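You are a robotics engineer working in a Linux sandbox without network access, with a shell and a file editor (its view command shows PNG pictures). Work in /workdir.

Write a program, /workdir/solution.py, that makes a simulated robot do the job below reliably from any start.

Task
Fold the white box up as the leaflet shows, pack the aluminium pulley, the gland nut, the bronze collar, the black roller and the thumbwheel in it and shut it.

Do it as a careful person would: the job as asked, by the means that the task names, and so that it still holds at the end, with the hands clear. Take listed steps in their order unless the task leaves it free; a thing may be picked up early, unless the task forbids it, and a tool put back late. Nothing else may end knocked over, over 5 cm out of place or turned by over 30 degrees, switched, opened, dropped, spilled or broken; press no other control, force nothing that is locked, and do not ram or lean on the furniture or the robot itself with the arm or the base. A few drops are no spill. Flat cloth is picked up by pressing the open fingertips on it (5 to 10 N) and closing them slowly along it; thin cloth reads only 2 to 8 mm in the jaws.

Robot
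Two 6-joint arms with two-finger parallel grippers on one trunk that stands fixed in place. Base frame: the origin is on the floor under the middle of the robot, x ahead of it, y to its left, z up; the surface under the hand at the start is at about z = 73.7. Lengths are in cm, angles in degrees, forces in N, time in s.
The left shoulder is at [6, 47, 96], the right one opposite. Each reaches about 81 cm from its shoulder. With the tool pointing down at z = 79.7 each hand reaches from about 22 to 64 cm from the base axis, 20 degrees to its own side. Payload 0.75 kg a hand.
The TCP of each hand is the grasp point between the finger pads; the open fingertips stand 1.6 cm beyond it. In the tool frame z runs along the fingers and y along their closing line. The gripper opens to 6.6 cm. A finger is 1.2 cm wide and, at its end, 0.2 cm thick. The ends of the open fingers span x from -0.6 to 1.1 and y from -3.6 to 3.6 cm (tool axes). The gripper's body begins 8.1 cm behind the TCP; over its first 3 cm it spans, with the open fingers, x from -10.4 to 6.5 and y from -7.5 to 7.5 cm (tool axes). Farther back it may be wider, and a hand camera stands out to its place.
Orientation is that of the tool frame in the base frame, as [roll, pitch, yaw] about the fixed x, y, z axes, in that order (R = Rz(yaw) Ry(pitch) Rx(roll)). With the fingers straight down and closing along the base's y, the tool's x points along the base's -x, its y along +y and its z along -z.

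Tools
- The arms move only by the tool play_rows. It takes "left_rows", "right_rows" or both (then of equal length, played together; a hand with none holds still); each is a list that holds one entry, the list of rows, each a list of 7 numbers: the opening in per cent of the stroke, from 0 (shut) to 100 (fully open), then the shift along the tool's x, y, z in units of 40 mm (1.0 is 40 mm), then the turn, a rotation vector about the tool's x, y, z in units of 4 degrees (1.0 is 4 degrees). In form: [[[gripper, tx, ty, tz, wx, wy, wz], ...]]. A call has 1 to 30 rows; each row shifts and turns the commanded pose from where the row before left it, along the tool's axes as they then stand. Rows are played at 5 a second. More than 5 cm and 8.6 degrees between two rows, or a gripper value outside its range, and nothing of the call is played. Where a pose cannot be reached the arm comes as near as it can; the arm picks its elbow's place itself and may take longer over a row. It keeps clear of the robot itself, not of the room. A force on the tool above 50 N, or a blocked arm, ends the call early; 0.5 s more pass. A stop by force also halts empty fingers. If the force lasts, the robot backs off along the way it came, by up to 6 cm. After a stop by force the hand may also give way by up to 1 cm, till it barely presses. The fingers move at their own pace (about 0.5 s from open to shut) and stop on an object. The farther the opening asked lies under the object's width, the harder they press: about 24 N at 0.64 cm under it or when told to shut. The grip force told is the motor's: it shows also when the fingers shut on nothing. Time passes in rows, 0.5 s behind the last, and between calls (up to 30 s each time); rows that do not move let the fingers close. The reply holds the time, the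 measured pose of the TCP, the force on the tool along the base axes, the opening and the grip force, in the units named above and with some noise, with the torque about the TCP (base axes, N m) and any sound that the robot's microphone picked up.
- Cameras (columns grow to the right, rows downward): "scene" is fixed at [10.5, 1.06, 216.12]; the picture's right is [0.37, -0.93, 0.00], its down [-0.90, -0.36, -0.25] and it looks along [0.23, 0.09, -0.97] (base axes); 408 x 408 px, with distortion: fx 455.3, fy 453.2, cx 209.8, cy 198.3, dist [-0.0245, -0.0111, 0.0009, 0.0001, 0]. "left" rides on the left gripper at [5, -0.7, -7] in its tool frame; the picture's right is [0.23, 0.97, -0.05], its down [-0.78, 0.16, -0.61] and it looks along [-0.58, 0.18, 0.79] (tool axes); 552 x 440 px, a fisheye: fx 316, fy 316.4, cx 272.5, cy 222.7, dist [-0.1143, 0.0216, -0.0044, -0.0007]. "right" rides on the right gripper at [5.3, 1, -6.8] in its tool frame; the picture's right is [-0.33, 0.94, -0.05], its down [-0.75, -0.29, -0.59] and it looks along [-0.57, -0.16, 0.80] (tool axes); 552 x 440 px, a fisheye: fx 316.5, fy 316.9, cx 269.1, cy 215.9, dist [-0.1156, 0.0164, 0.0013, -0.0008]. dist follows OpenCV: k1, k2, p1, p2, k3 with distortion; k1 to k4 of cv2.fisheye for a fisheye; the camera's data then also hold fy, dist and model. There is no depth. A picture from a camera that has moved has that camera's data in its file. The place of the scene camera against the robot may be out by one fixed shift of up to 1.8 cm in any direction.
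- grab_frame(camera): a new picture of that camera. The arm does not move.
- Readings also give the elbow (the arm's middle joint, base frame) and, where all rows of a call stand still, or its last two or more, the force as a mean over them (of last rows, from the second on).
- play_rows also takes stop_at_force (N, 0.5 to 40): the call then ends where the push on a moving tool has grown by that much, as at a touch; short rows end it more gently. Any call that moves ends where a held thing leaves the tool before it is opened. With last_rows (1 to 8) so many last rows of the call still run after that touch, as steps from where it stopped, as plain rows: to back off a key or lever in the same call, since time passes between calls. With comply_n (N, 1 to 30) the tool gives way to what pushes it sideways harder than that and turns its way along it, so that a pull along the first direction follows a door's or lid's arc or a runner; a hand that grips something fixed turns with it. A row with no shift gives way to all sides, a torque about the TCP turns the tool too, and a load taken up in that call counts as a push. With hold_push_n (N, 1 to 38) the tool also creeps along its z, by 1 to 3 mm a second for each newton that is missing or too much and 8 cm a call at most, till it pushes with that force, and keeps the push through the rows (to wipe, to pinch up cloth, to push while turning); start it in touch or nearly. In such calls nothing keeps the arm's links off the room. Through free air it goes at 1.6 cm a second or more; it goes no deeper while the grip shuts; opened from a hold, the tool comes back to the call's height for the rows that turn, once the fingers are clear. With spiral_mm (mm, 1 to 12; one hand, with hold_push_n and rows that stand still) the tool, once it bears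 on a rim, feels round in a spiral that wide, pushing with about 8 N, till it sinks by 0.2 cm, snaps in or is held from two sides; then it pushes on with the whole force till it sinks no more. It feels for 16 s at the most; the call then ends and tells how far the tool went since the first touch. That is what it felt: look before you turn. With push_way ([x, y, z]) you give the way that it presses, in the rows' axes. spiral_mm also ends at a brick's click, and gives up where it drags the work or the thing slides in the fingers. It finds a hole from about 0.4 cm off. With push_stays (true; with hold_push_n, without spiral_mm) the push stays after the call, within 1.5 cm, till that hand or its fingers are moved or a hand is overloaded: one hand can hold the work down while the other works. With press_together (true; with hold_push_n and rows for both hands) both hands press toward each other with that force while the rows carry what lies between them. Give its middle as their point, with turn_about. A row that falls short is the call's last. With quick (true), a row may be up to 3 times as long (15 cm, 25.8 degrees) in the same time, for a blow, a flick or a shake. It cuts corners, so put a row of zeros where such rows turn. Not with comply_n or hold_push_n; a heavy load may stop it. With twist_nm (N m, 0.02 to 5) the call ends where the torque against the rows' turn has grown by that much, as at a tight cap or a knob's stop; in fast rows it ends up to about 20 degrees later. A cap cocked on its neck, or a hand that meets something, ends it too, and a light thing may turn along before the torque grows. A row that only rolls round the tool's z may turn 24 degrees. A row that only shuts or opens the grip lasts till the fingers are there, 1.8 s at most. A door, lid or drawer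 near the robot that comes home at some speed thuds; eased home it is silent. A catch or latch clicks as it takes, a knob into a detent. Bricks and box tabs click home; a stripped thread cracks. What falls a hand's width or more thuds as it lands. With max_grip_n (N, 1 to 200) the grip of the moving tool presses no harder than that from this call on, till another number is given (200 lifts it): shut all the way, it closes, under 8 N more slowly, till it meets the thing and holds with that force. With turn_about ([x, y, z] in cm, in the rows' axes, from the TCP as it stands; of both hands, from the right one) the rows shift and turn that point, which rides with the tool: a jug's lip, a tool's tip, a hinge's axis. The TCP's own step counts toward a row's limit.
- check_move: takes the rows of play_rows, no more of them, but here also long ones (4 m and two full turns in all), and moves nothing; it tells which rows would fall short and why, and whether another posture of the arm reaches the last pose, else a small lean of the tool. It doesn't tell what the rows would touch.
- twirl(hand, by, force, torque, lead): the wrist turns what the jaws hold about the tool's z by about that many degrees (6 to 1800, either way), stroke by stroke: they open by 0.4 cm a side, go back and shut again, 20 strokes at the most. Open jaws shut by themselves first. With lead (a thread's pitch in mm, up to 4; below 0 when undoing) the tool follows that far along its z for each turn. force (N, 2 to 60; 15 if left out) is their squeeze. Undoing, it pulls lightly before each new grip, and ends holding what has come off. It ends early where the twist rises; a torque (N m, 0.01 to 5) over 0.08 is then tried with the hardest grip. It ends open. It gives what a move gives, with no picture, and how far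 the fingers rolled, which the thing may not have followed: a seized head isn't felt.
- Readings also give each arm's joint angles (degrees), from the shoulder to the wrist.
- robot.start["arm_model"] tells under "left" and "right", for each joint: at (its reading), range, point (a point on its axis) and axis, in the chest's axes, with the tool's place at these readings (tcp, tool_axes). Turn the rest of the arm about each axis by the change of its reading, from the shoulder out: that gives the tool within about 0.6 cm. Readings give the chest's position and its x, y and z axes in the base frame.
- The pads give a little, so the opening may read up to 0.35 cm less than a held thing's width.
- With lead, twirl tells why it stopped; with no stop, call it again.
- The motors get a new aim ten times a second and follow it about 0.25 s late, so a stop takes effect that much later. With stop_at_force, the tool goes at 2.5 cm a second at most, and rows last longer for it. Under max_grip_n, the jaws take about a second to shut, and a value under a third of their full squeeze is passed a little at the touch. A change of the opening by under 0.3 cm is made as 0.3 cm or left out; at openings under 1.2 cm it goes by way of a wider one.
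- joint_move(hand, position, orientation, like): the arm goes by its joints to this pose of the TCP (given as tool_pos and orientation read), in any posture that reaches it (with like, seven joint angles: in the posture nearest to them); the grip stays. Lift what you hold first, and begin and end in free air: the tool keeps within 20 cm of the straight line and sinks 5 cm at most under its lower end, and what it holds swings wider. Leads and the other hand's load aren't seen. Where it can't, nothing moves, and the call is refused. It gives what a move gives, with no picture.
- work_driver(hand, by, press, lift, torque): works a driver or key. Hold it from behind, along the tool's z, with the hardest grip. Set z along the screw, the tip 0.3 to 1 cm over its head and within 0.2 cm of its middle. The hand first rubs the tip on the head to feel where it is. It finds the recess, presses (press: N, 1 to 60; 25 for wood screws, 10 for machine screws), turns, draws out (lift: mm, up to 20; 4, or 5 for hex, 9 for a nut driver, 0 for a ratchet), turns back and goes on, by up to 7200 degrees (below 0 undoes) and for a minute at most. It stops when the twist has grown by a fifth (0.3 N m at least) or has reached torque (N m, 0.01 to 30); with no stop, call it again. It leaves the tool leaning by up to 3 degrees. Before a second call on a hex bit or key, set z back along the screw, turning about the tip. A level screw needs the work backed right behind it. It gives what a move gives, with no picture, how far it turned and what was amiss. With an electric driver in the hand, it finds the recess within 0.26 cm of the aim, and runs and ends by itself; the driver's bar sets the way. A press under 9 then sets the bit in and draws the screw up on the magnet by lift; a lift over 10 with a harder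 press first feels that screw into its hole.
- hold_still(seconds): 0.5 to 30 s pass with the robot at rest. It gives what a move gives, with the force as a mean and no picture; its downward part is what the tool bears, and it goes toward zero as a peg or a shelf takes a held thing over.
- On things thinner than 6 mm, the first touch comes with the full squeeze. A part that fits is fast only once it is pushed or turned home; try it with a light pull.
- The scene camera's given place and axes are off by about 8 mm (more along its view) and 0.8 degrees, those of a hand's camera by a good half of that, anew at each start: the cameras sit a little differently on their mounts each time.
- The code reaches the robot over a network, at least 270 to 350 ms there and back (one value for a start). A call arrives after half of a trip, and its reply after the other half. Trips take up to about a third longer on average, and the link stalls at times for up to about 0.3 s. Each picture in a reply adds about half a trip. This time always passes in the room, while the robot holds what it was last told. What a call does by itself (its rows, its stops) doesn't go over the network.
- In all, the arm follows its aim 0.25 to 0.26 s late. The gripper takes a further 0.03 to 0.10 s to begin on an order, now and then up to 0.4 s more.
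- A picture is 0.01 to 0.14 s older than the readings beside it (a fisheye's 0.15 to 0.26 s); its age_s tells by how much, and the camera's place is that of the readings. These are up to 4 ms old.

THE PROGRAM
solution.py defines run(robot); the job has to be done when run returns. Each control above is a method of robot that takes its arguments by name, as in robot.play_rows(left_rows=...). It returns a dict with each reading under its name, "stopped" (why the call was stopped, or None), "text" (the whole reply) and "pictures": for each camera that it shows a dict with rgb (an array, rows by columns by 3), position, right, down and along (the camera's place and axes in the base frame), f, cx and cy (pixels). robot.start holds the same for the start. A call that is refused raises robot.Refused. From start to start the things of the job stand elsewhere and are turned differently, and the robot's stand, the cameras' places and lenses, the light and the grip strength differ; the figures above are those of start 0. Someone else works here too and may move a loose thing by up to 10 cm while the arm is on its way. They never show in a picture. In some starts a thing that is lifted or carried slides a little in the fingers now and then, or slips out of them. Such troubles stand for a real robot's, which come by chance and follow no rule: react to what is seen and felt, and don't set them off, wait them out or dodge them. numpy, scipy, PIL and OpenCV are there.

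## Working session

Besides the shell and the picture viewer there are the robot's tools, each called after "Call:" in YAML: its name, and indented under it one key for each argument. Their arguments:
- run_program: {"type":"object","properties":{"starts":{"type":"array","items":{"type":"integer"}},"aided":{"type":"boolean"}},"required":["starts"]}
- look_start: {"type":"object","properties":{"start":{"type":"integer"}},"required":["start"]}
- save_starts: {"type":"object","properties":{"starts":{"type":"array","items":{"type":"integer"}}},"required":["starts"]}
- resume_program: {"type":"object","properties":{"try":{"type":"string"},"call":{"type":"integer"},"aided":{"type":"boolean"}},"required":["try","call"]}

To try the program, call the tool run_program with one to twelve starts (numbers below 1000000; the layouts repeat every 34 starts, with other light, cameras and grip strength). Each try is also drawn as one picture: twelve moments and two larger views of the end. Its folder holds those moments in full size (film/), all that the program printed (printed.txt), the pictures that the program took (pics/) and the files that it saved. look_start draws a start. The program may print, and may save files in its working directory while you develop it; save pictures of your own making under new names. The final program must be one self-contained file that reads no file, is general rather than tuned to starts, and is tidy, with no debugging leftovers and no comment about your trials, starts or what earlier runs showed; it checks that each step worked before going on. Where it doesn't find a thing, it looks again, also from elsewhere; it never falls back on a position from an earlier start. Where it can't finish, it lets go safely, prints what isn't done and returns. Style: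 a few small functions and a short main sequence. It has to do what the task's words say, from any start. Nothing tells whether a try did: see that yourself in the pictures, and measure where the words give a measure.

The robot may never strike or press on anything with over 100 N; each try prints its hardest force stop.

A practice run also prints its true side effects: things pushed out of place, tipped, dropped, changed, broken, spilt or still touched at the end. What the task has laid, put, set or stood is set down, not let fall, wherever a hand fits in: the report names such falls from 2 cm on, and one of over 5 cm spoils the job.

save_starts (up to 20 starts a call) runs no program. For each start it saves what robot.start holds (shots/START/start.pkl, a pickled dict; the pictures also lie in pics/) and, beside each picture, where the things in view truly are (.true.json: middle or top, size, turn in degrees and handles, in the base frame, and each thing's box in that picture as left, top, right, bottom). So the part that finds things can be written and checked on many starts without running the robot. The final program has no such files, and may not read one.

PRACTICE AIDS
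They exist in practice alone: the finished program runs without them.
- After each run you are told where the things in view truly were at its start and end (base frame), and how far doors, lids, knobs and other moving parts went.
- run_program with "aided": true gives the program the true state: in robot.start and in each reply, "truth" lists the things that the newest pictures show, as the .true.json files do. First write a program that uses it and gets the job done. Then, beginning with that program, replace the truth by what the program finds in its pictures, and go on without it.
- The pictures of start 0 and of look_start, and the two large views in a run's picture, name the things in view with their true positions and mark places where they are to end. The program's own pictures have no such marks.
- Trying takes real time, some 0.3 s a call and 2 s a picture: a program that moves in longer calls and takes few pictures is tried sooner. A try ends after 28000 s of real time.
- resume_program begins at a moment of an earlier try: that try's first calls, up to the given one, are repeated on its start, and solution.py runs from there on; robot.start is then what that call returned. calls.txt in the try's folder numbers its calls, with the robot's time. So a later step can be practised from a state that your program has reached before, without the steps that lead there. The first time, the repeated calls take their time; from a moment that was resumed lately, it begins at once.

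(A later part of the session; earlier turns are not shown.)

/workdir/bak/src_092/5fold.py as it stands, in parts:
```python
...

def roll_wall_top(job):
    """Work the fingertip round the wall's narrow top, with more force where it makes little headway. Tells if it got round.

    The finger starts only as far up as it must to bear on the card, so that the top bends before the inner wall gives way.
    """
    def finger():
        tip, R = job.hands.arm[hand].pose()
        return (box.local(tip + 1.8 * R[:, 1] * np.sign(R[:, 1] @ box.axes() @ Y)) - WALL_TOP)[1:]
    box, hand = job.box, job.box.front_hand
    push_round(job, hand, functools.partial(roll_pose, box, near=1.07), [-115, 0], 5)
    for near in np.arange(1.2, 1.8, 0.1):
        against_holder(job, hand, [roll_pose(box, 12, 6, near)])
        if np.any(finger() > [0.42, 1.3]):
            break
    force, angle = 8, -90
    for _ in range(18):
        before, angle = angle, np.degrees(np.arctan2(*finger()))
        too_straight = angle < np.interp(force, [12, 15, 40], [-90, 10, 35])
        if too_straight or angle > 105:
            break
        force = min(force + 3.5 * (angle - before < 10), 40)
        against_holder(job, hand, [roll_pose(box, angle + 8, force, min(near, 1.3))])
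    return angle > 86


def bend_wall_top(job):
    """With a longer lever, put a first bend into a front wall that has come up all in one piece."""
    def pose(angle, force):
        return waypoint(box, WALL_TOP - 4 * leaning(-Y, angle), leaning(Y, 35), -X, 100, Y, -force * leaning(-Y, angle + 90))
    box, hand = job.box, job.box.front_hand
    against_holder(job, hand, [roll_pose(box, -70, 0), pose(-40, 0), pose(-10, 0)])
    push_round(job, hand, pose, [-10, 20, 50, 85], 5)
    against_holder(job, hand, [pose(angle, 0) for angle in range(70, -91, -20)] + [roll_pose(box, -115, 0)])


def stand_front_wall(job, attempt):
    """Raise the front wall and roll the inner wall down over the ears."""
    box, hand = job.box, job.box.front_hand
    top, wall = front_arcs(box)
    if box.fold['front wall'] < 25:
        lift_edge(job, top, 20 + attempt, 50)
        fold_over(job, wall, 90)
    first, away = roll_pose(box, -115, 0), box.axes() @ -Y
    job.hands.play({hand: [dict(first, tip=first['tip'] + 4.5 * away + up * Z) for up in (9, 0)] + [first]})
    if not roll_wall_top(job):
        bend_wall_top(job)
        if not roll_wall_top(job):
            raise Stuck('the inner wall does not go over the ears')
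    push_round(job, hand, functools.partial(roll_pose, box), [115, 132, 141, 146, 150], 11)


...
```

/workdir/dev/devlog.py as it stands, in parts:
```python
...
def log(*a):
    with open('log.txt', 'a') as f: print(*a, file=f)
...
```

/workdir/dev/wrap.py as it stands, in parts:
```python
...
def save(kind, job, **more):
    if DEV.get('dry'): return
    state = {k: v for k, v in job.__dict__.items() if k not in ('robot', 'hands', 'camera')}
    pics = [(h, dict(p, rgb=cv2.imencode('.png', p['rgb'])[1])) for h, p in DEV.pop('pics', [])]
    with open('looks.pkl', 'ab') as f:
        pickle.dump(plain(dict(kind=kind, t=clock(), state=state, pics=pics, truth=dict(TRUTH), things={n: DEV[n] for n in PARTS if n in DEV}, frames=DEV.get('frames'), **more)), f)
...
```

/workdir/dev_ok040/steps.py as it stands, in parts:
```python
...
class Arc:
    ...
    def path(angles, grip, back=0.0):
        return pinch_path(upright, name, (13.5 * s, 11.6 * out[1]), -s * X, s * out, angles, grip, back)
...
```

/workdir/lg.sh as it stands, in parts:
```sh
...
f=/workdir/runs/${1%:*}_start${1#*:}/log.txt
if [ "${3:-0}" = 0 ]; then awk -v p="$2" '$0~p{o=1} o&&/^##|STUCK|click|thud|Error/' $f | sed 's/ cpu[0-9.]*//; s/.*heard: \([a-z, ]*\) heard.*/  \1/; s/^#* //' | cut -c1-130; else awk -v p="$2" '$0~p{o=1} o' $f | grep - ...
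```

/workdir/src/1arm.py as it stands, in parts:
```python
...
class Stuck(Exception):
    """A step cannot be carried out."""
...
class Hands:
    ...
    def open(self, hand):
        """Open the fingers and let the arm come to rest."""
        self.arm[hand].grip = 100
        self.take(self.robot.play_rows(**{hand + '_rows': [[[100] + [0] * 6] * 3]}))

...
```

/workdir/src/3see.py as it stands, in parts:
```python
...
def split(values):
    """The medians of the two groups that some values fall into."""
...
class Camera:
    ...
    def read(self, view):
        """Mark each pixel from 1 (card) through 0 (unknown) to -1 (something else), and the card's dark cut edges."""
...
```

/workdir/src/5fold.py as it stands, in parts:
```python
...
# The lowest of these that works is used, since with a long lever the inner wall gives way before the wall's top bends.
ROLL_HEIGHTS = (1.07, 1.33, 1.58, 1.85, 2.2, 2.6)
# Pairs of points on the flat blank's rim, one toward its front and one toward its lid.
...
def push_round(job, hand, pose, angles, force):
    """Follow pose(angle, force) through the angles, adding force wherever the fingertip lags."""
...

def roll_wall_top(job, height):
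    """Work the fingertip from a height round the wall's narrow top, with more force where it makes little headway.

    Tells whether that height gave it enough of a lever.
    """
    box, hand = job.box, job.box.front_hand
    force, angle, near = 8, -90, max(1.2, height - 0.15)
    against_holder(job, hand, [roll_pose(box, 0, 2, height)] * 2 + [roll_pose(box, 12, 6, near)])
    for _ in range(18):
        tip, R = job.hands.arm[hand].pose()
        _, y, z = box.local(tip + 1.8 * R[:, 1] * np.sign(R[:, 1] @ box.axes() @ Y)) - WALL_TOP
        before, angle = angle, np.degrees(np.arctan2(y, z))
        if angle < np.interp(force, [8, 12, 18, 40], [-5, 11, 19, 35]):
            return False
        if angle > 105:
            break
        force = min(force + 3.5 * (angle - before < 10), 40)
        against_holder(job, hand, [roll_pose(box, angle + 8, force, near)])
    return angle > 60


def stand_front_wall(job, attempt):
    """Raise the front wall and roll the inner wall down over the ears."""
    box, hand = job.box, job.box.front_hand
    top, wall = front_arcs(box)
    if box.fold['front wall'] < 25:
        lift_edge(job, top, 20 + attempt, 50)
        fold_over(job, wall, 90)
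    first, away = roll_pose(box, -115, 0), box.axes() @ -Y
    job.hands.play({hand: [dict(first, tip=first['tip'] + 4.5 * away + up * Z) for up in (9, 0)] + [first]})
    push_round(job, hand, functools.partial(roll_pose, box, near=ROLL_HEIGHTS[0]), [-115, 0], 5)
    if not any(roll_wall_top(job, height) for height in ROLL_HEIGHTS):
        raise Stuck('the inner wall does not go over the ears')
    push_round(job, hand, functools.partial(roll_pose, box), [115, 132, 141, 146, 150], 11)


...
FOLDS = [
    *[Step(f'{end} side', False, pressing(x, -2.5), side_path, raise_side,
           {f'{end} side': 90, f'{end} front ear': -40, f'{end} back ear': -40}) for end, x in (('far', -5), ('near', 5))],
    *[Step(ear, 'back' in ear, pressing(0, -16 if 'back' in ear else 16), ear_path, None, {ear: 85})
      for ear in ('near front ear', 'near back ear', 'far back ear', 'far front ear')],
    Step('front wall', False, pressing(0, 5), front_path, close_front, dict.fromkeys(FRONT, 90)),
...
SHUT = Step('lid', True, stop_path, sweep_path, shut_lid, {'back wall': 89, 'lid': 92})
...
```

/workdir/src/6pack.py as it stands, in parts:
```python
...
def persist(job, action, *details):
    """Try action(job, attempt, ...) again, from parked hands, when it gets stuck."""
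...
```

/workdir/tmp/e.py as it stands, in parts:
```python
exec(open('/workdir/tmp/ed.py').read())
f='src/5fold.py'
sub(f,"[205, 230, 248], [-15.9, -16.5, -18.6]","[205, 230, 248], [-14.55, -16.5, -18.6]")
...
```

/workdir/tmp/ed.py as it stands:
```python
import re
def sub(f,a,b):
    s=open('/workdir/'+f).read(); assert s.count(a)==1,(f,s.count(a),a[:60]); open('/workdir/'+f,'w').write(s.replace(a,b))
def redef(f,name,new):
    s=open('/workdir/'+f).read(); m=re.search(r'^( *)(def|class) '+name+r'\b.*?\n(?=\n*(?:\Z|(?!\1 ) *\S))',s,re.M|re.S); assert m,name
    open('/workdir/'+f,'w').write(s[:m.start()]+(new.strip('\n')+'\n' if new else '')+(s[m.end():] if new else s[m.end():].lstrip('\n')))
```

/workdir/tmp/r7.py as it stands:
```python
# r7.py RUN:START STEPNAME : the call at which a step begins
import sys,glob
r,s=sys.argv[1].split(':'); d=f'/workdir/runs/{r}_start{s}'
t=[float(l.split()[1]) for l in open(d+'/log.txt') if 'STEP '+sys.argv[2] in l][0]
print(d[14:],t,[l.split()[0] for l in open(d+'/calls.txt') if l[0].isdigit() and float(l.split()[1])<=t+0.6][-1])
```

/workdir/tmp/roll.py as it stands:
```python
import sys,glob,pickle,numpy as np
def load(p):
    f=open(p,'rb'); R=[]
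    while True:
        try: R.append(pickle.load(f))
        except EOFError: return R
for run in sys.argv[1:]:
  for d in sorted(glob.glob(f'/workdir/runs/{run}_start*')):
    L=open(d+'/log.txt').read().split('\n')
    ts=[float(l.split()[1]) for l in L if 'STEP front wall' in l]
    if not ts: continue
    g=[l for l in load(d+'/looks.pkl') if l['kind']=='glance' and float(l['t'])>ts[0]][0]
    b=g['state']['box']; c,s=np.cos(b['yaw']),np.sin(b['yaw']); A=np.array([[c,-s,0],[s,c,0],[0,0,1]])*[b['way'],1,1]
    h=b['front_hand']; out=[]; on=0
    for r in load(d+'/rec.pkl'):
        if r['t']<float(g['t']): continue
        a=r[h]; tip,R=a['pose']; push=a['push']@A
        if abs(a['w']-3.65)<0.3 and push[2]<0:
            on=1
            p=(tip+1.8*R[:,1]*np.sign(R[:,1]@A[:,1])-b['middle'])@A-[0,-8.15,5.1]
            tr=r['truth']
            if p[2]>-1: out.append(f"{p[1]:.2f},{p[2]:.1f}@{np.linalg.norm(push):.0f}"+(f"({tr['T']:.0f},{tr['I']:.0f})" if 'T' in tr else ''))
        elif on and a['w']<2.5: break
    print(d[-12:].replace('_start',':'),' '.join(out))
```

```bash
cd /workdir; python tmp/roll.py 101 | sed 's/ -*[0-9.]*,[0-9.-]*@[1-9][0-9]\( -*[0-9.]*,[0-9.-]*@[1-9][0-9]\)/\1/g' | cut -c1-640
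```

```text
101:179 -0.19,1.1@4 -0.17,1.0@5 -0.15,1.0@5 -0.17,1.0@7 -0.12,1.2@5 -0.13,1.0@5 -0.13,1.0@7 -0.12,1.3@5 -0.09,1.3@5 -0.05,1.3@7 -0.13,1.0@8 0.04,1.7@5 0.01,1.5@6 -0.01,1.3@7 -0.09,1.1@8 0.07,1.9@5 0.10,1.8@6 0.13,1.6@7 0.10,1.5@9 0.24,2.3@5 0.32,2.1@6 0.29,1.9@8 0.21,1.7@9 0.21,1.7@11 -0.23,1.1@4 -0.22,1.1@5 -0.21,1.1@5 -0.21,1.1@6 -0.22,1.1@5 -0.19,1.0@5 -0.21,1.0@6 -0.12,1.3@5 -0.09,1.3@5 -0.08,1.3@7 0.01,1.7@5 0.02,1.6@6 0.04,1.6@7 -0.06,1.4@8 0.01,2.0@5 0.04,1.8@5 -0.01,1.7@7 0.19,2.4@5 0.25,2.2@6 0.21,2.1@7 0.17,2.0@9 0.52,1.0@4 0.51,1.0@5 0.51,1.0@5 0.48,1.0@6 0.52,1.1@5 0.53,1.1@5 0.54,1.1@6 0.60,1.3@5 0.65,1.3@5 0.65,1.1@7 0
101:181 -0.31,1.1@4 -0.29,1.1@5 -0.27,1.1@5 -0.17,1.4@5 -0.18,1.4@5 -0.19,1.4@6 -0.05,1.6@5 -0.03,1.6@5 0.00,1.6@6 0.01,1.9@5 0.04,1.9@5 0.10,1.9@7 0.13,2.3@5 0.23,2.3@5 0.25,2.0@7 0.30,2.0@9 -0.13,1.0@4 -0.11,1.0@5 0.02,1.0@5 0.02,1.1@5 0.00,1.0@6 0.02,1.3@5 0.02,1.3@5 0.02,1.3@6 0.19,1.7@5 0.20,1.7@5 0.25,1.7@6 0.24,1.9@5 0.32,1.9@5 0.26,1.6@7 0.41,2.3@5 0.49,2.2@6 0.49,2.1@7 0.58,2.0@9 0.67,2.0@11 0.27,1.1@4 0.35,1.1@5 0.32,1.1@5 0.31,1.1@5 0.30,1.2@5 0.28,1.2@5 0.39,1.5@5 0.40,1.5@5 0.40,1.6@6 0.60,1.7@5 0.63,1.5@5 0.55,1.3@7 0.48,1.9@5 0.50,1.9@5 0.46,1.8@6 0.67,2.3@5 0.70,2.2@5 0.73,2.0@7 0.62,1.7@8 0.51,1.1@4 0.49,1.0@5 0.51,
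101:182 -0.04,1.2@4 0.05,1.2@5 0.17,1.2@6 0.22,1.1@8 0.30,1.0@12 0.36,1.0@18 0.35,0.9@24 0.33,0.9@26 0.06,1.1@5 0.11,1.1@6 0.14,1.1@7 0.14,1.0@9 0.21,1.0@15 0.31,1.5@5 0.47,1.4@6 0.59,1.3@9 0.71,1.1@15 0.93,0.8@22 0.80,-0.4@29
101:183 -0.16,1.0@4 -0.15,1.0@5 -0.16,1.0@5 -0.16,1.0@6 -0.10,1.1@5 -0.10,1.1@5 -0.10,1.1@6 -0.08,1.4@5 -0.05,1.3@5 -0.05,1.3@6 0.11,1.6@5 0.12,1.5@5 0.15,1.5@7 0.14,1.4@8 0.27,1.9@5 0.31,1.8@6 0.35,1.7@7 0.21,1.5@9 0.43,2.4@5 0.48,2.0@6 0.41,1.9@8 0.37,1.8@9 0.76,1.1@4 0.73,1.0@5 0.72,1.0@5 0.72,1.0@6 0.76,1.1@5 0.76,1.1@5 0.76,1.1@6 0.81,1.3@5 0.84,1.3@5 0.87,1.3@6 0.97,1.6@5 0.96,1.6@6 0.96,1.5@7 1.06,2.0@5 1.11,2.0@6 1.17,1.9@7 1.07,1.7@9 1.17,2.4@5 1.21,2.2@6 1.15,2.0@7 1.20,2.0@9 1.47,1.1@4 1.48,1.1@5 1.47,1.1@5 1.47,1.1@6 1.50,1.2@5 1.49,1.2@5 1.47,1.1@6 1.56,1.3@5 1.58,1.3@5 1.59,1.3@6 1.66,1.6@5 1.69,1.5@5 1.70,1.5@6 1.87,2
101:184 0.25,1.3@4 0.39,1.2@5 0.57,1.1@6 0.71,1.1@9 0.90,0.8@16 1.00,-0.3@22
101:185 0.05,1.1@4 0.12,1.1@5 0.16,1.1@6 0.19,1.1@8 0.19,1.0@9 0.24,1.0@14 0.18,1.2@5 0.29,1.1@6 0.33,1.1@8 0.47,1.0@14 0.47,0.9@19 0.59,0.8@26 0.61,-0.1@37 0.63,-0.7@40
101:186 0.14,1.2@4 0.22,1.2@5 0.31,1.2@6 0.40,1.2@8 0.50,1.1@14 0.58,0.9@20 0.63,0.9@26 0.67,0.8@34 0.75,0.7@36 0.76,-0.6@40
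101:187 0.17,1.2@4 0.13,1.1@5 0.15,1.0@6 0.14,0.9@7 0.03,0.7@9 0.25,1.2@5 0.31,1.2@6 0.31,1.2@8 0.42,1.1@13 0.41,1.1@17 0.28,1.4@5 0.40,1.3@6 0.53,1.2@8 0.70,1.2@14 0.87,1.0@20 1.06,0.4@30 0.95,-0.3@32
101:188 0.12,1.2@4 0.21,1.2@5 0.31,1.2@6 0.40,1.1@8 0.53,1.0@13 0.60,0.9@20 0.68,0.7@28 0.68,-0.2@36
101:189 0.07,1.2@4 0.16,1.2@5 0.23,1.2@6 0.31,1.1@8 0.38,1.1@13 0.55,0.9@19 0.74,0.6@28 0.73,-0.4@35
101:190 0.17,1.2@4 0.28,1.2@5 0.39,1.1@6 0.47,1.1@8 0.56,1.0@13 0.65,0.9@20 0.92,0.6@26 0.80,-0.4@29
101:192 0.10,1.2@4 0.06,1.1@5 0.12,1.1@6 0.18,1.1@7 0.20,1.1@9 0.30,1.0@14 0.30,1.0@17 0.25,1.3@5 0.41,1.2@6 0.49,1.2@9 0.63,1.0@14 0.78,0.9@21 0.84,-0.3@29 1.03,-1.0@29
```

```bash
cd /workdir && sed -n '/STEP flap/,$p' runs/101_start188/log.txt | grep -v '^[0-9]* *$' | awk '/STEP lid/{p=1} p||/^#/' | grep -v ' part \| move ' | cut -c1-200 | head -70
```

```text
### 909 STEP flap
## 909 slide [34.5 4.2 -5.7] room 2.2
## 936 look p68 box[34.6 3.9 -5.5] B=38 Lid=21 Fl=0 cpu0.3 
## 946 glance p69 box[34.6 3.9 -5.7] B=38 Lid=21 Fl=0 cpu0.1 
## 990 look p71 box[34.6 4.0 -5.9] B=15 Lid=23 Fl=75 cpu0.3 
## 990 slide [33.3 2.0 -7.7] room 2.2
## 1018 look p73 box[33.5 2.3 -7.7] B=14 Lid=22 Fl=75 cpu0.3 
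### 1018 STEP PULLEY
## 1057 look p76 box[33.5 2.3 -8.1] B=12 Lid=24 Fl=75 cpu0.2 
### 1057 STEP NUT
## 1097 look p79 box[33.5 2.3 -8.3] B=12 Lid=24 Fl=75 cpu0.2 
### 1097 STEP COLLAR
## 1136 look p82 box[33.4 2.2 -8.3] B=12 Lid=24 Fl=75 cpu0.2 
### 1136 STEP ROLLER
## 1171 look p85 box[33.4 2.2 -8.3] B=13 Lid=24 Fl=75 cpu0.2 
### 1171 STEP THUMBWHEEL
## 1211 look p88 box[33.4 2.2 -8.3] B=12 Lid=23 Fl=75 cpu0.2 
### 1211 STEP lid
## 1211 slide [36.0 2.4 -6.9] room 2.2
   grip room [2. 2. 2. 2. 2. 2.] ['right']
1214 r[10.1 -3.7 12.7] e[-0.12 -0.14 0.55] F[-11 -12 -1] w6.6  
1217 r[10.2 -3.3 3.1] e[0.07 0.19 -0.04] F[4 4 4] w0.2  
1219 r[12.3 -2.6 3.1] e[-0.45 0.24 0.01] F[-14 -12 3] w0.2  
1223 r[12.9 -2.8 12.2] e[0.14 -0.05 0.11] F[-2 -1 -6] w6.6  
## 1238 look p90 box[35.5 2.4 -5.8] B=12 Lid=24 cpu0.3 
1241 r[0.5 -12.1 12.3] e[0.47 0.09 0.74] F[2 0 5] w6.6  
1243 r[-0.1 -8.6 3.9] e[-0.11 -0.07 0.01] F[-5 -6 5] w6.6  
## 1247 glance p91 box[35.5 2.4 -6.0] B=12 Lid=24 cpu0.1 
1250 l[0.2 33.0 18.4] e[0.16 -0.04 0.41] F[2 -0 4] w6.6  
1257 l[-0.0 6.8 6.9] e[0.00 0.13 0.04] F[-2 4 -5] w6.6  
1258 l[0.4 6.4 7.0] e[0.40 0.30 0.55] F[-4 9 2] w6.6 r[0.1 -8.7 3.7] e[0.09 -0.15 -0.16] F[-4 -7 5] w6.6  
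1259 l[1.1 6.4 7.5] e[1.16 0.67 1.59] F[-8 22 18] w6.5 r[0.5 -9.1 3.4] e[0.56 -0.65 -0.48] F[-5 -15 5] w6.6  
1261 l[1.1 6.4 7.5] e[1.20 0.71 1.61] F[-14 33 34] w6.5 r[0.4 -9.0 3.2] e[0.92 -1.03 -0.69] F[-4 -18 5] w6.6  
1262 l[1.0 6.6 7.5] e[1.06 0.90 1.61] F[6 -4 -1] w6.6 r[0.2 -8.8 3.1] e[1.14 -1.27 -0.76] F[-1 -2 -1] w6.6  stopped in row 1 (left hand): the force on the tool passed its limit at 50 N (the readings a
   STUCK stopped in row 1 (left hand): the force on the tool passed its limit at 50 N (the readings are from after the stop); the commanded pose is now the measured one
1263 r[-0.7 -14.4 10.2] e[0.14 0.25 -0.21] F[5 6 -7] w6.6  
1266 r[-3.8 -46.0 29.8] e[-0.06 0.10 -0.34] F[-1 1 -5] w6.6  
1268 l[-0.3 10.7 15.9] e[0.21 -0.34 -0.17] F[8 -5 -4] w6.6  
1270 l[-12.5 41.3 30.3] e[0.35 -0.21 0.17] F[6 -1 4] w6.6  
## 1282 look p93 box[37.3 0.7 -8.6] B=28 Lid=45 cpu2.0 
1288 r[0.5 -12.1 12.3] e[0.47 0.11 0.74] F[3 -1 3] w6.6  
1290 r[-0.1 -8.6 3.9] e[-0.11 -0.06 0.06] F[-6 -6 5] w6.6  
## 1293 glance p94 box[37.4 0.8 -8.2] B=28 Lid=45 cpu0.1 
1296 l[0.2 33.0 18.5] e[0.23 -0.06 0.50] F[3 0 4] w6.6  
1303 l[-0.2 6.5 6.9] e[-0.23 -0.18 -0.01] F[-2 4 -5] w6.6  
1304 l[0.1 6.2 6.9] e[0.16 0.13 0.47] F[-4 9 -0] w6.6 r[-0.1 -8.8 3.7] e[-0.05 -0.12 -0.17] F[-6 -7 6] w6.6  
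1306 l[1.2 6.4 7.4] e[1.29 0.64 1.54] F[-5 18 14] w6.6 r[0.3 -9.1 3.6] e[0.40 -0.52 -0.29] F[-4 -11 5] w6.6  
1307 l[1.1 6.5 7.5] e[1.19 0.72 1.55] F[-12 29 30] w6.6 r[0.0 -9.0 3.4] e[0.56 -0.82 -0.48] F[-6 -16 6] w6.6  
1308 l[1.1 6.6 7.4] e[1.22 0.81 1.53] F[-12 30 30] w6.5 r[-0.0 -8.9 3.3] e[0.69 -0.95 -0.56] F[-6 -18 6] w6.6  
1310 l[1.2 6.6 7.5] e[1.29 0.83 1.55] F[-13 31 31] w6.5 r[-0.1 -8.8 3.3] e[0.85 -1.09 -0.59] F[-5 -18 5] w6.6  
1312 l[0.7 5.0 7.4] e[0.70 -0.75 1.51] F[-2 9 21] w6.6 r[-0.1 -7.9 10.7] e[-0.10 0.10 0.05] F[-1 -2 -5] w6.6  
1314 r[0.1 -7.5 9.7] e[0.12 -0.03 -0.10] F[-5 -5 5] w6.6  
1315 r[-0.2 -6.4 9.5] e[-0.16 0.40 0.08] F[-5 -5 4] w6.6  
1316 r[-0.7 -5.5 9.5] e[-0.55 0.78 0.30] F[-6 -6 3] w6.6  
1318 l[0.7 4.8 7.7] e[0.62 -0.72 2.05] F[-6 16 29] w6.6 r[-0.6 -6.2 7.8] e[-0.49 0.75 0.37] F[2 2 3] w6.6  
1320 l[0.9 4.7 8.0] e[0.77 -0.69 2.70] F[-12 19 34] w6.6 r[-0.4 -6.8 6.1] e[-0.31 0.55 0.41] F[3 3 4] w6.6  
1322 l[1.0 4.5 8.2] e[0.90 -0.82 3.19] F[-15 21 39] w6.6  
1323 r[0.2 -11.2 6.6] e[0.23 -0.01 -0.00] F[7 5 -7] w6.6  
1329 l[1.2 4.4 8.4] e[1.03 -1.58 3.78] F[2 -4 22] w6.6  
1331 l[1.3 4.6 18.5] e[0.07 0.17 0.05] F[0 0 -6] w6.6  
1333 l[-16.1 42.2 30.4] e[0.37 -0.22 0.22] F[6 -2 3] w6.6  
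1335 r[0.3 -11.2 16.7] e[0.21 -0.00 0.09] F[-1 -2 -6] w6.6  
## 1351 look p96 box[38.8 -4.0 -9.7] B=41 Lid=32 cpu2.1 
   STUCK the lid does not stay shut
## 1366 look p98 box[38.8 -4.0 -9.7] B=44 Lid=29 cpu1.6 
1370 r[0.5 -12.1 12.3] e[0.55 0.02 0.69] F[3 1 4] w6.6  
1372 r[-0.1 -8.5 3.9] e[-0.07 0.03 0.04] F[-6 -4 5] w6.6  
## 1376 glance p99 box[38.9 -4.0 -9.4] B=44 Lid=29 cpu0.1 
1379 l[0.2 32.9 18.7] e[0.17 -0.14 0.68] F[2 -0 4] w6.6  
1386 l[-0.1 6.6 6.6] e[-0.11 -0.10 -0.24] F[-1 4 -5] w6.6  
```

```bash
cd /workdir && python - <<'E'
from PIL import Image
import glob,os
al=sorted((int(os.path.basename(f).split('_')[0]),f) for f in glob.glob('runs/101_start188/pics/*.png') if not os.path.basename(f).startswith('000'))
fs=[al[i-1][1] for i in (89,90,92,93,95,96)]
W=Image.new('RGB',(552*3,700))
for i,f in enumerate(fs): W.paste(Image.open(f).crop((90,0,550,292)).resize((552,350)),(552*(i//2),350*(i%2)))
W.save('tmp/v.png');print(fs)
E
sed -n '/STEP far wing/,/STEP flap/p' runs/101_start188/log.txt | grep -v '^[0-9]* *$' | cut -c1-150
```

```text
['runs/101_start188/pics/642_left.png', 'runs/101_start188/pics/646_right.png', 'runs/101_start188/pics/666_left.png', 'runs/101_start188/pics/670_right.png', 'runs/101_start188/pics/702_left.png', 'runs/101_start188/pics/706_right.png']
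### 796 STEP far wing
799 r[-0.1 -2.2 10.7] e[-0.11 -0.13 0.50] F[-8 -10 1] w6.6  
802 r[-0.1 -2.1 0.3] e[-0.06 -0.08 -0.04] F[-0 1 27] w6.5  
## 806 glance p61 box[35.0 1.9 1.6] B=34 Lid=26 Rw=0 cpu0.1 
808 l[13.0 21.4 19.0] e[-0.04 0.11 0.49] F[-15 3 -0] w6.5  
812 l[13.2 18.3 13.5] e[0.21 -0.05 0.14] F[-12 5 1] w0.2  
819 l[6.7 16.5 14.3] e[0.12 -0.79 0.30] F[6 -8 -0] w0.3  
825 l[6.6 17.5 13.7] e[-0.05 0.28 -0.23] F[5 -5 -2] w0.5  
830 l[9.7 15.4 15.0] e[-0.10 -0.11 0.02] F[-11 7 -1] w3.3  
831 l[9.8 18.5 20.8] e[0.02 -0.16 0.14] F[-1 -2 -5] w3.3  
833 l[-5.5 42.1 30.4] e[0.37 -0.13 0.20] F[5 -2 4] w3.3  
837 r[-0.2 -2.1 10.3] e[-0.05 -0.02 0.01] F[-1 -1 -6] w6.6  
## 852 look p63 box[34.9 1.9 1.3] B=32 Lid=26 Rw=90 cpu0.2 
### 852 STEP near wing
854 r[-0.1 -2.2 10.6] e[-0.09 -0.16 0.47] F[-9 -10 0] w6.6  
858 r[-0.1 -2.2 0.3] e[-0.07 -0.13 -0.04] F[4 3 31] w6.5  
## 862 glance p64 box[34.9 1.9 1.3] B=32 Lid=26 Lw=0 cpu0.1 
865 l[-12.8 22.0 18.2] e[0.23 -0.14 0.22] F[4 -6 0] w6.6  
868 l[-13.0 18.8 12.9] e[0.04 -0.07 0.04] F[-0 6 2] w0.2  
875 l[-7.6 17.1 13.9] e[-0.90 -0.82 0.39] F[-4 1 4] w0.2  
882 l[-7.2 18.0 13.4] e[-0.52 0.10 -0.11] F[-2 1 5] w0.2  
886 l[-9.8 16.1 14.8] e[0.06 -0.06 0.12] F[6 -8 -0] w3.3  
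888 l[-9.9 19.5 20.2] e[-0.04 -0.06 0.06] F[-2 -0 -6] w3.3  
890 l[-6.0 42.2 29.9] e[-0.02 -0.10 -0.25] F[-2 0 -6] w3.3  
894 r[0.1 -1.9 10.3] e[0.11 0.24 0.02] F[-0 -2 -6] w6.6  
## 909 look p66 box[35.1 2.0 -0.4] B=37 Lid=22 Lw=90 cpu0.3 
### 909 STEP flap
```

View /workdir/tmp/v.png

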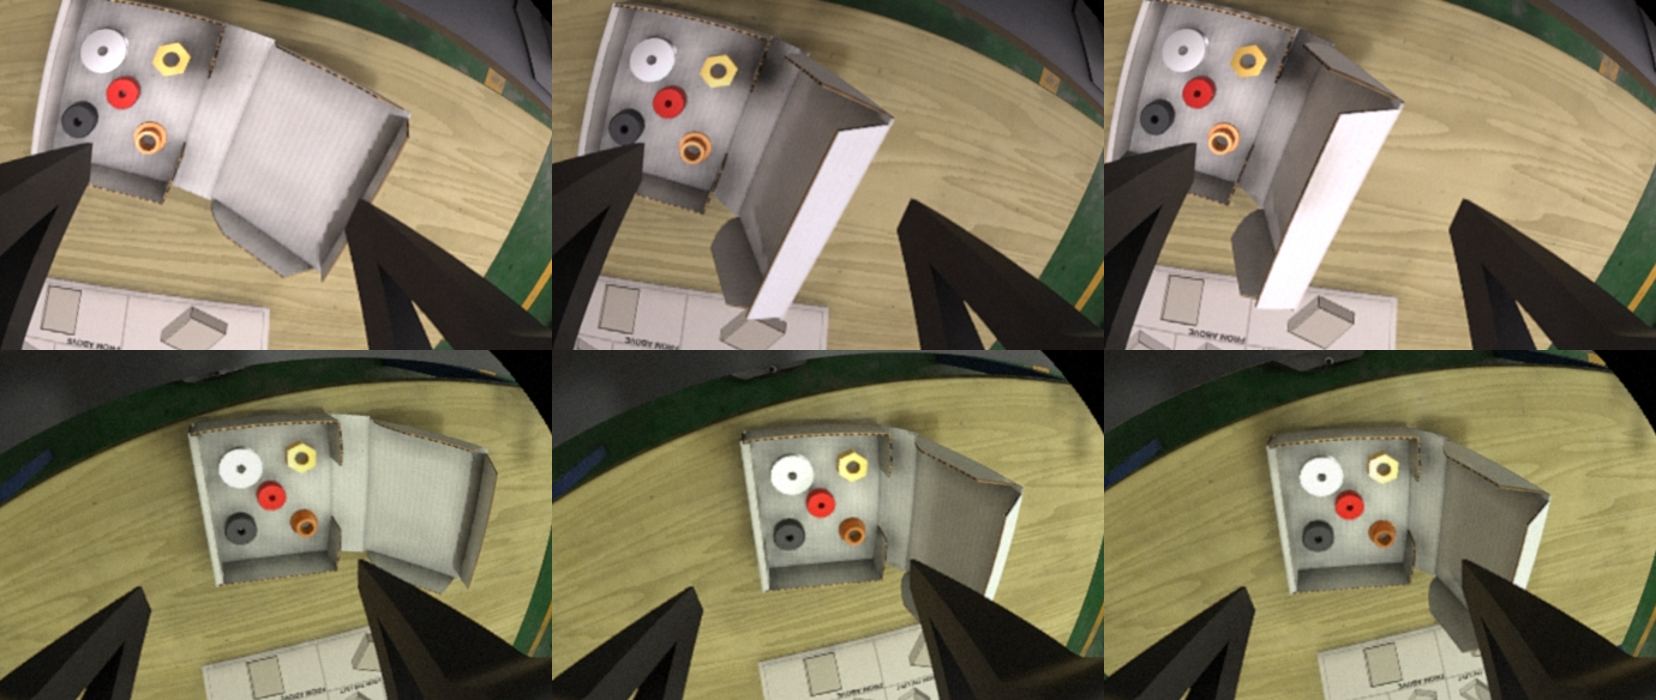

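```bash
cd /workdir && cat > tmp/wing.py <<'E'
import sys,glob,pickle,numpy as np
def load(p):
    f=open(p,'rb'); R=[]
    while True:
        try: R.append(pickle.load(f))
        except EOFError: return R
for run in sys.argv[1:]:
  for d in sorted(glob.glob(f'/workdir/runs/{run}_start*')):
    L=open(d+'/log.txt').read().split('\n'); R=load(d+'/rec.pkl')
    S=[(float(l.split()[1]),l.split('STEP ')[1]) for l in L if ' STEP ' in l]+[(1e9,'')]
    out=[]
    for (a,n),(b,_) in zip(S,S[1:]):
        if 'wing' in n:
            rs=[r for r in R if a<r['t']<=b]
            for h in ('left','right'):
                idx=[i for i,r in enumerate(rs) if r[h]['w']<1 and r[h]['pose'][0][2]>80]
                if len(idx)>=3: out.append(n[0]+' '+'/'.join(f"{rs[i][h]['w']*100:.0f}" for i in idx)+f" g{rs[idx[-1]][h]['gf']:.0f}"+''.join(f" {k}{max(r['truth'][k] for r in rs):.0f}>{rs[-1]['truth'][k]:.0f}" for k in('Lw','Rw') if k in rs[-1]['truth'] and abs(rs[-1]['truth'][k]-rs[0]['truth'][k])>2))
    print(d[-12:].replace('_start',':'),'; '.join(out),end=' | ')
E
python tmp/wing.py 057 063 064 066 074 101; grep -n -A22 '^PANELS' src/2box.py
```

```text
057:112 f 18/18/22 g33 Rw155>91; n 18/18/22 g33 Lw155>90 | 057:113 f 20/20/21 g29 Rw155>91; n 20/20/20 g30 Lw154>90 | 057:114 f 19/21/22 g28 Lw153>90; n 20/21/20 g28 Rw155>91 | 057:115 f 19/19/19 g33 Rw155>91; n 19/19/22 g33 Lw154>90 | 057:116 f 17/19/19 g33 Lw156>91; n 19/19/21 g33 Rw156>91 | 057:117 f 19/19/22 g27 Rw154>90; n 19/19/22 g27 Lw155>91 | 057:118 f 18/19/19 g33 Rw154>90; n 18/19/20 g33 Lw154>90 | 057:119 f 18/19/21 g33 Rw154>90; n 18/19/22 g33 Lw152>90 | 057:120 f 19/19/19 g33 Rw155>91; n 19/19/22 g33 Lw153>90 | 057:121  | 057:122  | 057:123 f 18/18/22 g33 Rw155>91; n 18/18/22 g32 Lw154>90 | 063:124 f 19/23/23 g25; n 19/19/23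 g25 | 063:125 f 19/19/19 g33; n 19/19/19 g33 | 063:126 f 20/20/20 g31; n 20/20/20 g31 | 063:127 f 19/20/22 g26; n 22/20/22 g26 | 063:128 f 21/21/21 g25; n 21/21/21 g25 | 063:129 f 19/19/19 g34; n 19/19/19 g32 | 063:130  | 063:131 f 18/20/21/20/20/20/20 g33; n 20/20/22 g33 | 063:132 f 17/20/20 g33; n 17/20/20 g33 | 063:133 f 20/20/20 g32; n 18/20/20 g33 | 063:134 f 19/19/21 g31; n 19/19/21 g31 | 063:135 f 19/21/21 g30; n 19/21/25 g30 | 064:136 f 20/23/28 g27; n 20/20/23 g26 | 064:137 f 19/22/24 g26; n 19/19/24 g26 | 064:138 f 21/22/22 g21; n 20/21/24 g21 | 064:139 f 20/22/29 g26; n 22/22/22 g26 | 064:140 f 20/20/20 g32; n 18/20/20 g32 | 064:141 f 20/20/20 g31; n 20/20/20 g31 | 064:142 f 17/20/20 g33; n 17/20/20 g33 | 064:143 f 17/20/20 g33; n 17/20/20 g33 | 064:144 f 19/19/22 g32; n 19/19/19 g33 | 064:145 f 19/19/19 g33; n 19/19/22 g33 | 064:159 f 21/23/37 g21; n 21/23/23 g21 | 064:164 f 19/26/50 g20; n 22/22/22 g20 | 066:146 f 19/22/22 g27; n 19/19/19 g26 | 066:147 f 20/21/24 g25; n 21/20/21 g25 | 066:148 f 20/20/23 g25; n 20/20/25 g25 | 066:149 f 18/18/21 g33; n 21/24/27 g33 | 066:150 f 20/20/20 g33; n 20/20/20 g33 | 066:151 f 17/20/20 g33; n 20/20/20 g32 | 066:152 f 18/22/22 g30; n 18/18/22 g30 | 066:153 f 21/24/38 g22; n 21/21/24 g22 | 066:154 f 21/21/26 g21; n 21/21/26 g21 | 066:155 f 20/20/20 g33; n 20/20/20 g33 | 066:156 f 18/19/20 g33; n 18/19/20 g33 | 066:157 f 19/19/21 g33; n 19/19/19 g33 | 074:171 f 20/20/28 g24 Rw153>90; n 20/20/23 g24 Lw155>91 | 074:172  | 074:176 f 18/22/22 g29 Rw155>91; n 18/22/22 g29 Lw155>91 | 101:179  | 101:181  | 101:182 f 19/20/20 g29; n 19/20/22 g29 | 101:183  | 101:184 f 17/20/20 g33; n 20/20/20 g33 | 101:185 f 17/20/20 g33; n 20/20/20 g33 | 101:186 f 20/20/20 g33; n 17/20/20 g34 | 101:187 f 19/21/27 g26; n 19/19/21 g26 | 101:188 f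 19/27/46 g21; n 19/23/23 g21 | 101:189 f 20/21/22 g24; n 20/20/22 g24 | 101:190 f 19/19/20 g32; n 19/19/20 g34 | 101:192 f 18/18/21 g33; n 18/18/21 g33 | 17:PANELS = {
18-    'floor': (None, None, None, mirrored([(10.15, -8.15), (10.15, 8.15)])),
19-    'front wall': ('floor', (0, -8.15), -Y, mirrored([(10.3, -13.25), (10.3, -8.15)])),
20-    'wall top': ('front wall', (0, -13.25), -Y, mirrored([(10.0, -13.93), (10.0, -13.25)])),
21-    'inner wall': ('wall top', (0, -13.93), -Y, mirrored(
22-        [(4.0, -18.85), (4.1, -19.1), (7.3, -19.1), (7.4, -18.85), (9.7, -18.85), (9.95, -13.93)])),
23-    'back wall': ('floor', (0, 8.15), Y, mirrored([(10.15, 8.15), (10.15, 13.26)])),
24-    'lid': ('back wall', (0, 13.26), Y, mirrored([(9.8, 13.26), (9.8, 28.58)])),
25-    'flap': ('lid', (0, 28.58), Y, mirrored([(9.2, 28.58), (8.2, 32.8)])),
26-}
27-for name, s in (('near', -1), ('far', 1)):
28-    PANELS[name + ' side'] = ('floor', (10.15 * s, 0), s * X, [
29-        (s * x, y) for x, y in [(10.15, -7.83), (15.27, -7.83), (15.27, 7.83), (10.15, 7.83)]])
30-    PANELS[name + ' front ear'] = (name + ' side', (12.7 * s, -7.83), -Y, [
31-        (s * x, y) for x, y in [(10.4, -13.7), (14.1, -13.7), (15.1, -11.9), (15.1, -7.83), (10.4, -7.83)]])
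32-    PANELS[name + ' back ear'] = (name + ' side', (12.7 * s, 7.83), Y, [
33-        (s * x, y) for x, y in [(10.4, 7.83), (15.1, 7.83), (15.1, 11.8), (14.1, 13.55), (10.4, 13.55)]])
34-    PANELS[name + ' wing'] = ('lid', (9.7 * s, 22.3), s * X, [
35-        (s * x, y) for x, y in [(9.7, 13.7), (11.5, 14.6), (13, 16.25), (14.1, 18.55), (14.1, 26.3), (9.7, 27.8)]])
36-OUTLINE = mirrored([
37-    (4.0, -18.85), (4.1, -19.1), (7.3, -19.1), (7.4, -18.85), (9.7, -18.85), (9.95, -13.7), (14.1, -13.7), (15.1, -11.9),
38-    (15.1, -7.83), (15.27, -7.83), (15.27, 7.83), (15.1, 7.83), (15.1, 11.8), (14.1, 13.55), (9.7, 13.55), (11.5, 14.6),
39-    (13, 16.25), (14.1, 18.55), (14.1, 26.3), (9.7, 27.8), (9.7, 28.58), (9.2, 28.58), (8.2, 32.8)])
```

```bash
cd /workdir && for s in 183 181; do sed -n '/STEP front wall/,$p' runs/101_start$s/log.txt | grep '^##\|STUCK' | cut -c1-110 | head -12; done; tail -22 runs/101_start181/log.txt | grep -v '^[0-9]* *$'| cut -c1-150; python tmp/r7.py 101:188 'far wing'; for s in 179 181 183; do python tmp/r7.py 101:$s 'front wall'; done; python tmp/r7.py 064:164 'far wing'
```

```text
### 653 STEP front wall
## 663 glance p57 box[35.3 -3.3 9.8] F=0 T=0 I=0 cpu0.1 
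   STUCK the inner wall does not go over the ears
## 745 look p59 box[34.8 -2.4 9.6] F=40 T=-8 I=29 cpu2.2 
## 757 glance p60 box[34.8 -2.6 9.8] F=40 T=-8 I=29 cpu0.1 
   STUCK the inner wall does not go over the ears
## 812 look p62 box[34.2 -2.0 9.4] F=41 T=-22 I=43 cpu2.4 
## 824 glance p63 box[34.2 -2.0 9.6] F=41 T=-22 I=43 cpu0.1 
   STUCK the inner wall does not go over the ears
## 880 look p65 box[33.5 -1.2 9.4] F=46 T=-20 I=35 cpu2.9 
## 880 slide [34.6 -1.1 6.9] room 2.2
## 910 look p67 box[34.6 -1.0 7.1] F=46 T=-20 I=35 cpu0.2 
### 594 STEP front wall
## 603 glance p53 box[36.1 -0.5 -1.5] F=0 T=0 I=0 cpu0.1 
   STUCK the inner wall does not go over the ears
## 677 look p55 box[36.0 -0.5 -1.5] F=46 T=-3 I=20 cpu2.8 
## 689 glance p56 box[35.9 -0.4 -1.5] F=46 T=-3 I=20 cpu0.1 
   STUCK the inner wall does not go over the ears
## 742 look p58 box[35.7 -0.2 -1.5] F=45 T=-4 I=23 cpu2.4 
## 753 glance p59 box[35.6 -0.1 -1.5] F=45 T=-4 I=23 cpu0.1 
   STUCK the inner wall does not go over the ears
## 805 look p61 box[35.5 0.1 -1.5] F=48 T=-10 I=25 cpu2.8 
## 818 glance p62 box[35.5 0.1 -1.5] F=48 T=-10 I=25 cpu0.1 
   STUCK the inner wall does not go over the ears
1055 r[-0.1 -9.2 5.4] e[-0.09 0.03 -0.07] F[-7 -12 6] w3.5  
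1056 r[-0.1 -9.3 4.9] e[-0.15 -0.34 -0.43] F[-6 -10 4] w3.5  
1057 r[-0.2 -9.3 4.7] e[-0.17 -0.41 -0.56] F[-4 -8 4] w3.5  
1060 r[-0.1 -9.1 4.6] e[-0.15 -0.40 -0.51] F[-6 -10 14] w3.6  
1061 r[-0.1 -8.9 4.6] e[-0.12 -0.41 -0.35] F[-6 -11 19] w3.7  
1062 r[-0.1 -8.7 4.5] e[-0.12 -0.30 -0.21] F[-8 -12 22] w3.7  
1064 r[-0.3 -9.6 2.3] e[-0.29 -1.36 -2.15] F[2 -1 5] w3.5  
1066 r[0.3 -9.8 1.9] e[0.26 -2.03 -1.01] F[-10 -20 11] w3.4  
1068 r[0.4 -9.6 2.0] e[0.35 -1.99 -0.04] F[-17 -32 15] w3.3  
1069 r[0.4 -9.3 2.0] e[0.38 -1.71 0.46] F[-15 -28 17] w3.3  
1070 r[0.4 -9.1 2.0] e[0.37 -1.49 0.89] F[-17 -30 23] w3.3  
1072 r[0.3 -7.6 2.0] e[0.33 0.23 0.59] F[8 19 0] w0.0  
   STUCK the front wall has not come up
1074 l[0.1 4.8 0.5] e[0.30 0.30 0.09] F[-1 -0 30] w3.3 r[0.8 -10.2 2.1] e[0.71 -2.48 0.69] F[-10 -15 11] w6.4  
1076 l[0.1 4.5 1.5] e[0.27 -0.00 1.10] F[-2 2 1] w3.3 r[0.1 -10.0 7.6] e[0.77 -0.91 -4.13] F[-2 -3 1] w6.6  stopped (right hand): the force on the too
1077 l[0.4 4.7 1.8] e[0.60 0.21 1.42] F[-2 6 6] w3.3 r[0.6 -9.1 8.9] e[0.24 -1.56 -1.06] F[-6 -12 -5] w6.5  
1079 l[0.4 4.1 2.2] e[0.55 -0.42 1.78] F[1 -1 2] w3.3 r[-5.2 -44.9 30.6] e[0.41 0.21 0.19] F[6 3 5] w6.6  
1080 l[-0.6 7.8 11.0] e[0.16 -0.41 -0.15] F[7 -7 -4] w3.3  
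1082 l[-7.2 42.7 30.6] e[0.34 -0.21 0.21] F[6 -1 3] w3.3  
### 1082 END
101_start188 796.0 383
101_start179 695.0 346
101_start181 594.0 291
101_start183 653.0 316
064_start164 1026.0 491
```

```bash
cd /workdir && cat > tmp/e1.py <<'E'
from ed import *
old=open('/workdir/bak/src_092/5fold.py').read()
bend=old[old.index('def bend_wall_top'):old.index('def stand_front_wall')]
sub('src/5fold.py','def roll_wall_top(job, height):','def work_round_top(job, height):')
sub('src/5fold.py','def stand_front_wall','''def roll_wall_top(job):
    """Stand the front wall up and try ever longer levers on its top. Tells if the finger got round."""
    push_round(job, job.box.front_hand, functools.partial(roll_pose, job.box, near=ROLL_HEIGHTS[0]), [-115, 0], 5)
    return any(work_round_top(job, height) for height in ROLL_HEIGHTS)


'''+bend+'def stand_front_wall')
sub('src/5fold.py','''    push_round(job, hand, functools.partial(roll_pose, box, near=ROLL_HEIGHTS[0]), [-115, 0], 5)
    if not any(roll_wall_top(job, height) for height in ROLL_HEIGHTS):
        raise Stuck('the inner wall does not go over the ears')
''','''    if not roll_wall_top(job):
        bend_wall_top(job)
        if not roll_wall_top(job):
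            raise Stuck('the inner wall does not go over the ears')
''')
sub('src/5fold.py','(1.07, 1.33, 1.58, 1.85, 2.2, 2.6)','(1.07, 1.33, 1.58, 1.85)')
E
cd tmp && python e1.py && cd .. && cat > dev/y13.py <<'E'
def experiment(job):
    S = FOLDS + [SHUT]
    persist(job, fold, *S[8:])
    persist(job, fold, *S[8:])
E
python mky.py dev/y13.py 'far wing' 101:188 064:164
```

```text
(no output)
```

Call:
resume_program:
  try: "101_start188"
  call: 383
  aided: true

```text
start 188: the program ran to its end; ended at 904 s after 46 calls; force stops 0; side effects: none; picture: runs/102_start188/film.png
truly, at the start (base frame, cm): white box middle [45.5, -8.2, 73.6], turned 14.0 degrees; aluminium pulley middle [49.2, 44.7, 74.3], turned 139.0 degrees; white box inside top [45.4, -8.1, 73.7], turned 14.0 degrees; gland nut middle [52.0, -40.8, 74.3], turned -177.0 degrees; bronze collar middle [54.2, 23.1, 74.4], turned 169.0 degrees; black roller middle [43.3, -37.9, 74.3], turned -145.0 degrees; thumbwheel middle [52.8, -28.3, 74.3], turned 140.0 degrees; white box left lid wing middle [29.1, 9.7, 73.6], turned to 0.0 degrees (shut 90.0, open 0.0); white box left front ear middle [35.6, -21.7, 73.6], turned to -0.0 degrees (shut 90.0, open 0.0); white box lid middle [40.6, 12.1, 73.6], turned to 0.0 degrees (shut 90.0, open 0.0); white box left back ear middle [30.6, -0.8, 73.6], turned to 0.0 degrees (shut 90.0, open 0.0); white box back wall middle [42.9, 2.2, 73.6], turned to -0.0 degrees (shut 90.0, open 0.0); white box left side middle [33.1, -11.2, 73.6], turned to 0.0 degrees (shut 90.0, open 0.0); white box front wall middle [48.0, -18.7, 73.6], turned to -0.0 degrees (shut 90.0, open 0.0); white box wall top middle [48.6, -21.5, 73.6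], turned to -0.0 degrees (shut 90.0, open 0.0); white box lid flap middle [38.3, 21.6, 73.6], turned to 0.0 degrees (shut 90.0, open 0.0)
truly, at the end (base frame, cm): white box middle [34.5, 2.6, 73.6], turned 3.0 degrees; aluminium pulley middle [49.2, 44.7, 74.3], turned 139.0 degrees; white box inside top [34.5, 2.7, 73.7], turned 3.0 degrees; gland nut middle [52.0, -40.8, 74.3], turned -177.0 degrees; bronze collar middle [59.1, 35.0, 74.4], turned 137.0 degrees; black roller middle [43.3, -37.9, 74.3], turned -145.0 degrees; thumbwheel middle [60.1, -37.3, 74.3], turned 53.0 degrees; white box lid flap middle [33.3, 25.2, 90.3], turned to 0.6 degrees (shut 90.0, open 0.0); white box lid middle [33.6, 19.6, 82.3], turned to 25.5 degrees (shut 90.0, open 0.0); white box left lid wing middle [22.0, 19.2, 82.6], turned to 0.1 degrees (shut 90.0, open 0.0); white box right lid wing middle [43.3, 18.7, 83.7], turned to 91.9 degrees (shut 90.0, open 0.0); white box back wall middle [34.0, 13.0, 74.8], turned to 29.1 degrees (shut 90.0, open 0.0)
truly, parts that move: white box left lid wing turns from 90 (shut) to 0 (open) degrees: 0 at the start, 0 to 0.1 on the way, 0.1 at the end; white box left front ear turns from 90 (shut) to 0 (open) degrees: -0 at the start, -76.5 to 160.1 on the way, 89.6 at the end; white box lid turns from 90 (shut) to 0 (open) degrees: 0 at the start, 0 to 53.6 on the way, 25.5 at the end; white box left back ear turns from 90 (shut) to 0 (open) degrees: 0 at the start, -76.4 to 161.6 on the way, 85.5 at the end; white box back wall turns from 90 (shut) to 0 (open) degrees: -0 at the start, -2.5 to 36.8 on the way, 29.1 at the end; white box left side turns from 90 (shut) to 0 (open) degrees: 0 at the start, 0 to 160.5 on the way, 90.1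 at the end; white box front wall turns from 90 (shut) to 0 (open) degrees: -0 at the start, -2.4 to 90.6 on the way, 89.4 at the end; white box wall top turns from 90 (shut) to 0 (open) degrees: -0 at the start, -0.3 to 97.8 on the way, 90 at the end
```

```bash
cd /workdir && grep -v '^[0-9]* *$' runs/102_start188/log.txt | sed 's/box=([^)]*)//' | grep 'w[0-3]\.\|Rw' | cut -c1-150
```

```text
800 l[-5.5 42.2 30.4] e[-0.01 0.01 0.01] F[6 -2 4] w6.5 r[-0.1 -2.2 10.6] e[-0.10 -0.12 0.47] F[-8 -10 1] w6.6 Fl=1 Lw=0 Lid=24 Rw=1 B=37  T=90 I=89 F
## 807 glance p3 box[34.9 1.8 1.6] B=34/37 Lid=26/24 Rw=0/1 cpu0.1 
813 l[13.2 18.3 13.5] e[0.19 -0.04 0.12] F[-15 6 1] w0.2 B=36 
820 l[6.8 16.6 14.3] e[0.14 -0.70 0.29] F[4 -8 -1] w0.2 Fl=-8 Lid=27 Rw=139  
826 l[6.5 17.5 13.7] e[-0.13 0.25 -0.24] F[5 -5 -1] w0.4 Fl=-24 Lid=26 Rw=148  
830 l[9.7 15.4 15.1] e[-0.06 -0.09 0.07] F[-10 8 -1] w3.3 Fl=0 Rw=87  
832 l[9.8 18.6 20.7] e[-0.00 -0.11 0.12] F[-0 0 -6] w3.3  
834 l[-5.4 42.2 30.4] e[0.38 -0.17 0.19] F[6 -0 3] w3.3 B=32 
## 853 look p5 box[34.9 1.8 2.0] B=34/32 Lid=23/26 Rw=90/87 cpu0.3 
## 862 glance p6 box[34.8 1.8 2.0] B=34/32 Lid=23/26 Rw=90/87 cpu0.1 
868 l[9.7 16.3 14.8] e[0.05 0.02 0.15] F[-12 9 0] w0.2 Rw=89 
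875 l[6.6 18.3 13.4] e[-0.01 0.29 -0.12] F[5 -4 0] w0.2 Fl=-22 Lid=29 Rw=154 
882 l[9.9 16.2 14.8] e[0.06 -0.11 0.08] F[-10 6 -2] w3.3 Fl=1 Rw=92  
884 l[9.8 19.8 20.2] e[-0.01 -0.12 0.06] F[-0 -1 -6] w3.3  
885 l[-5.0 42.2 30.4] e[0.33 -0.24 0.19] F[7 -1 4] w3.3  
## 904 look p8 box[34.9 1.9 2.0] B=28/29 Lid=25/26 Rw=90/92 cpu0.3 
```

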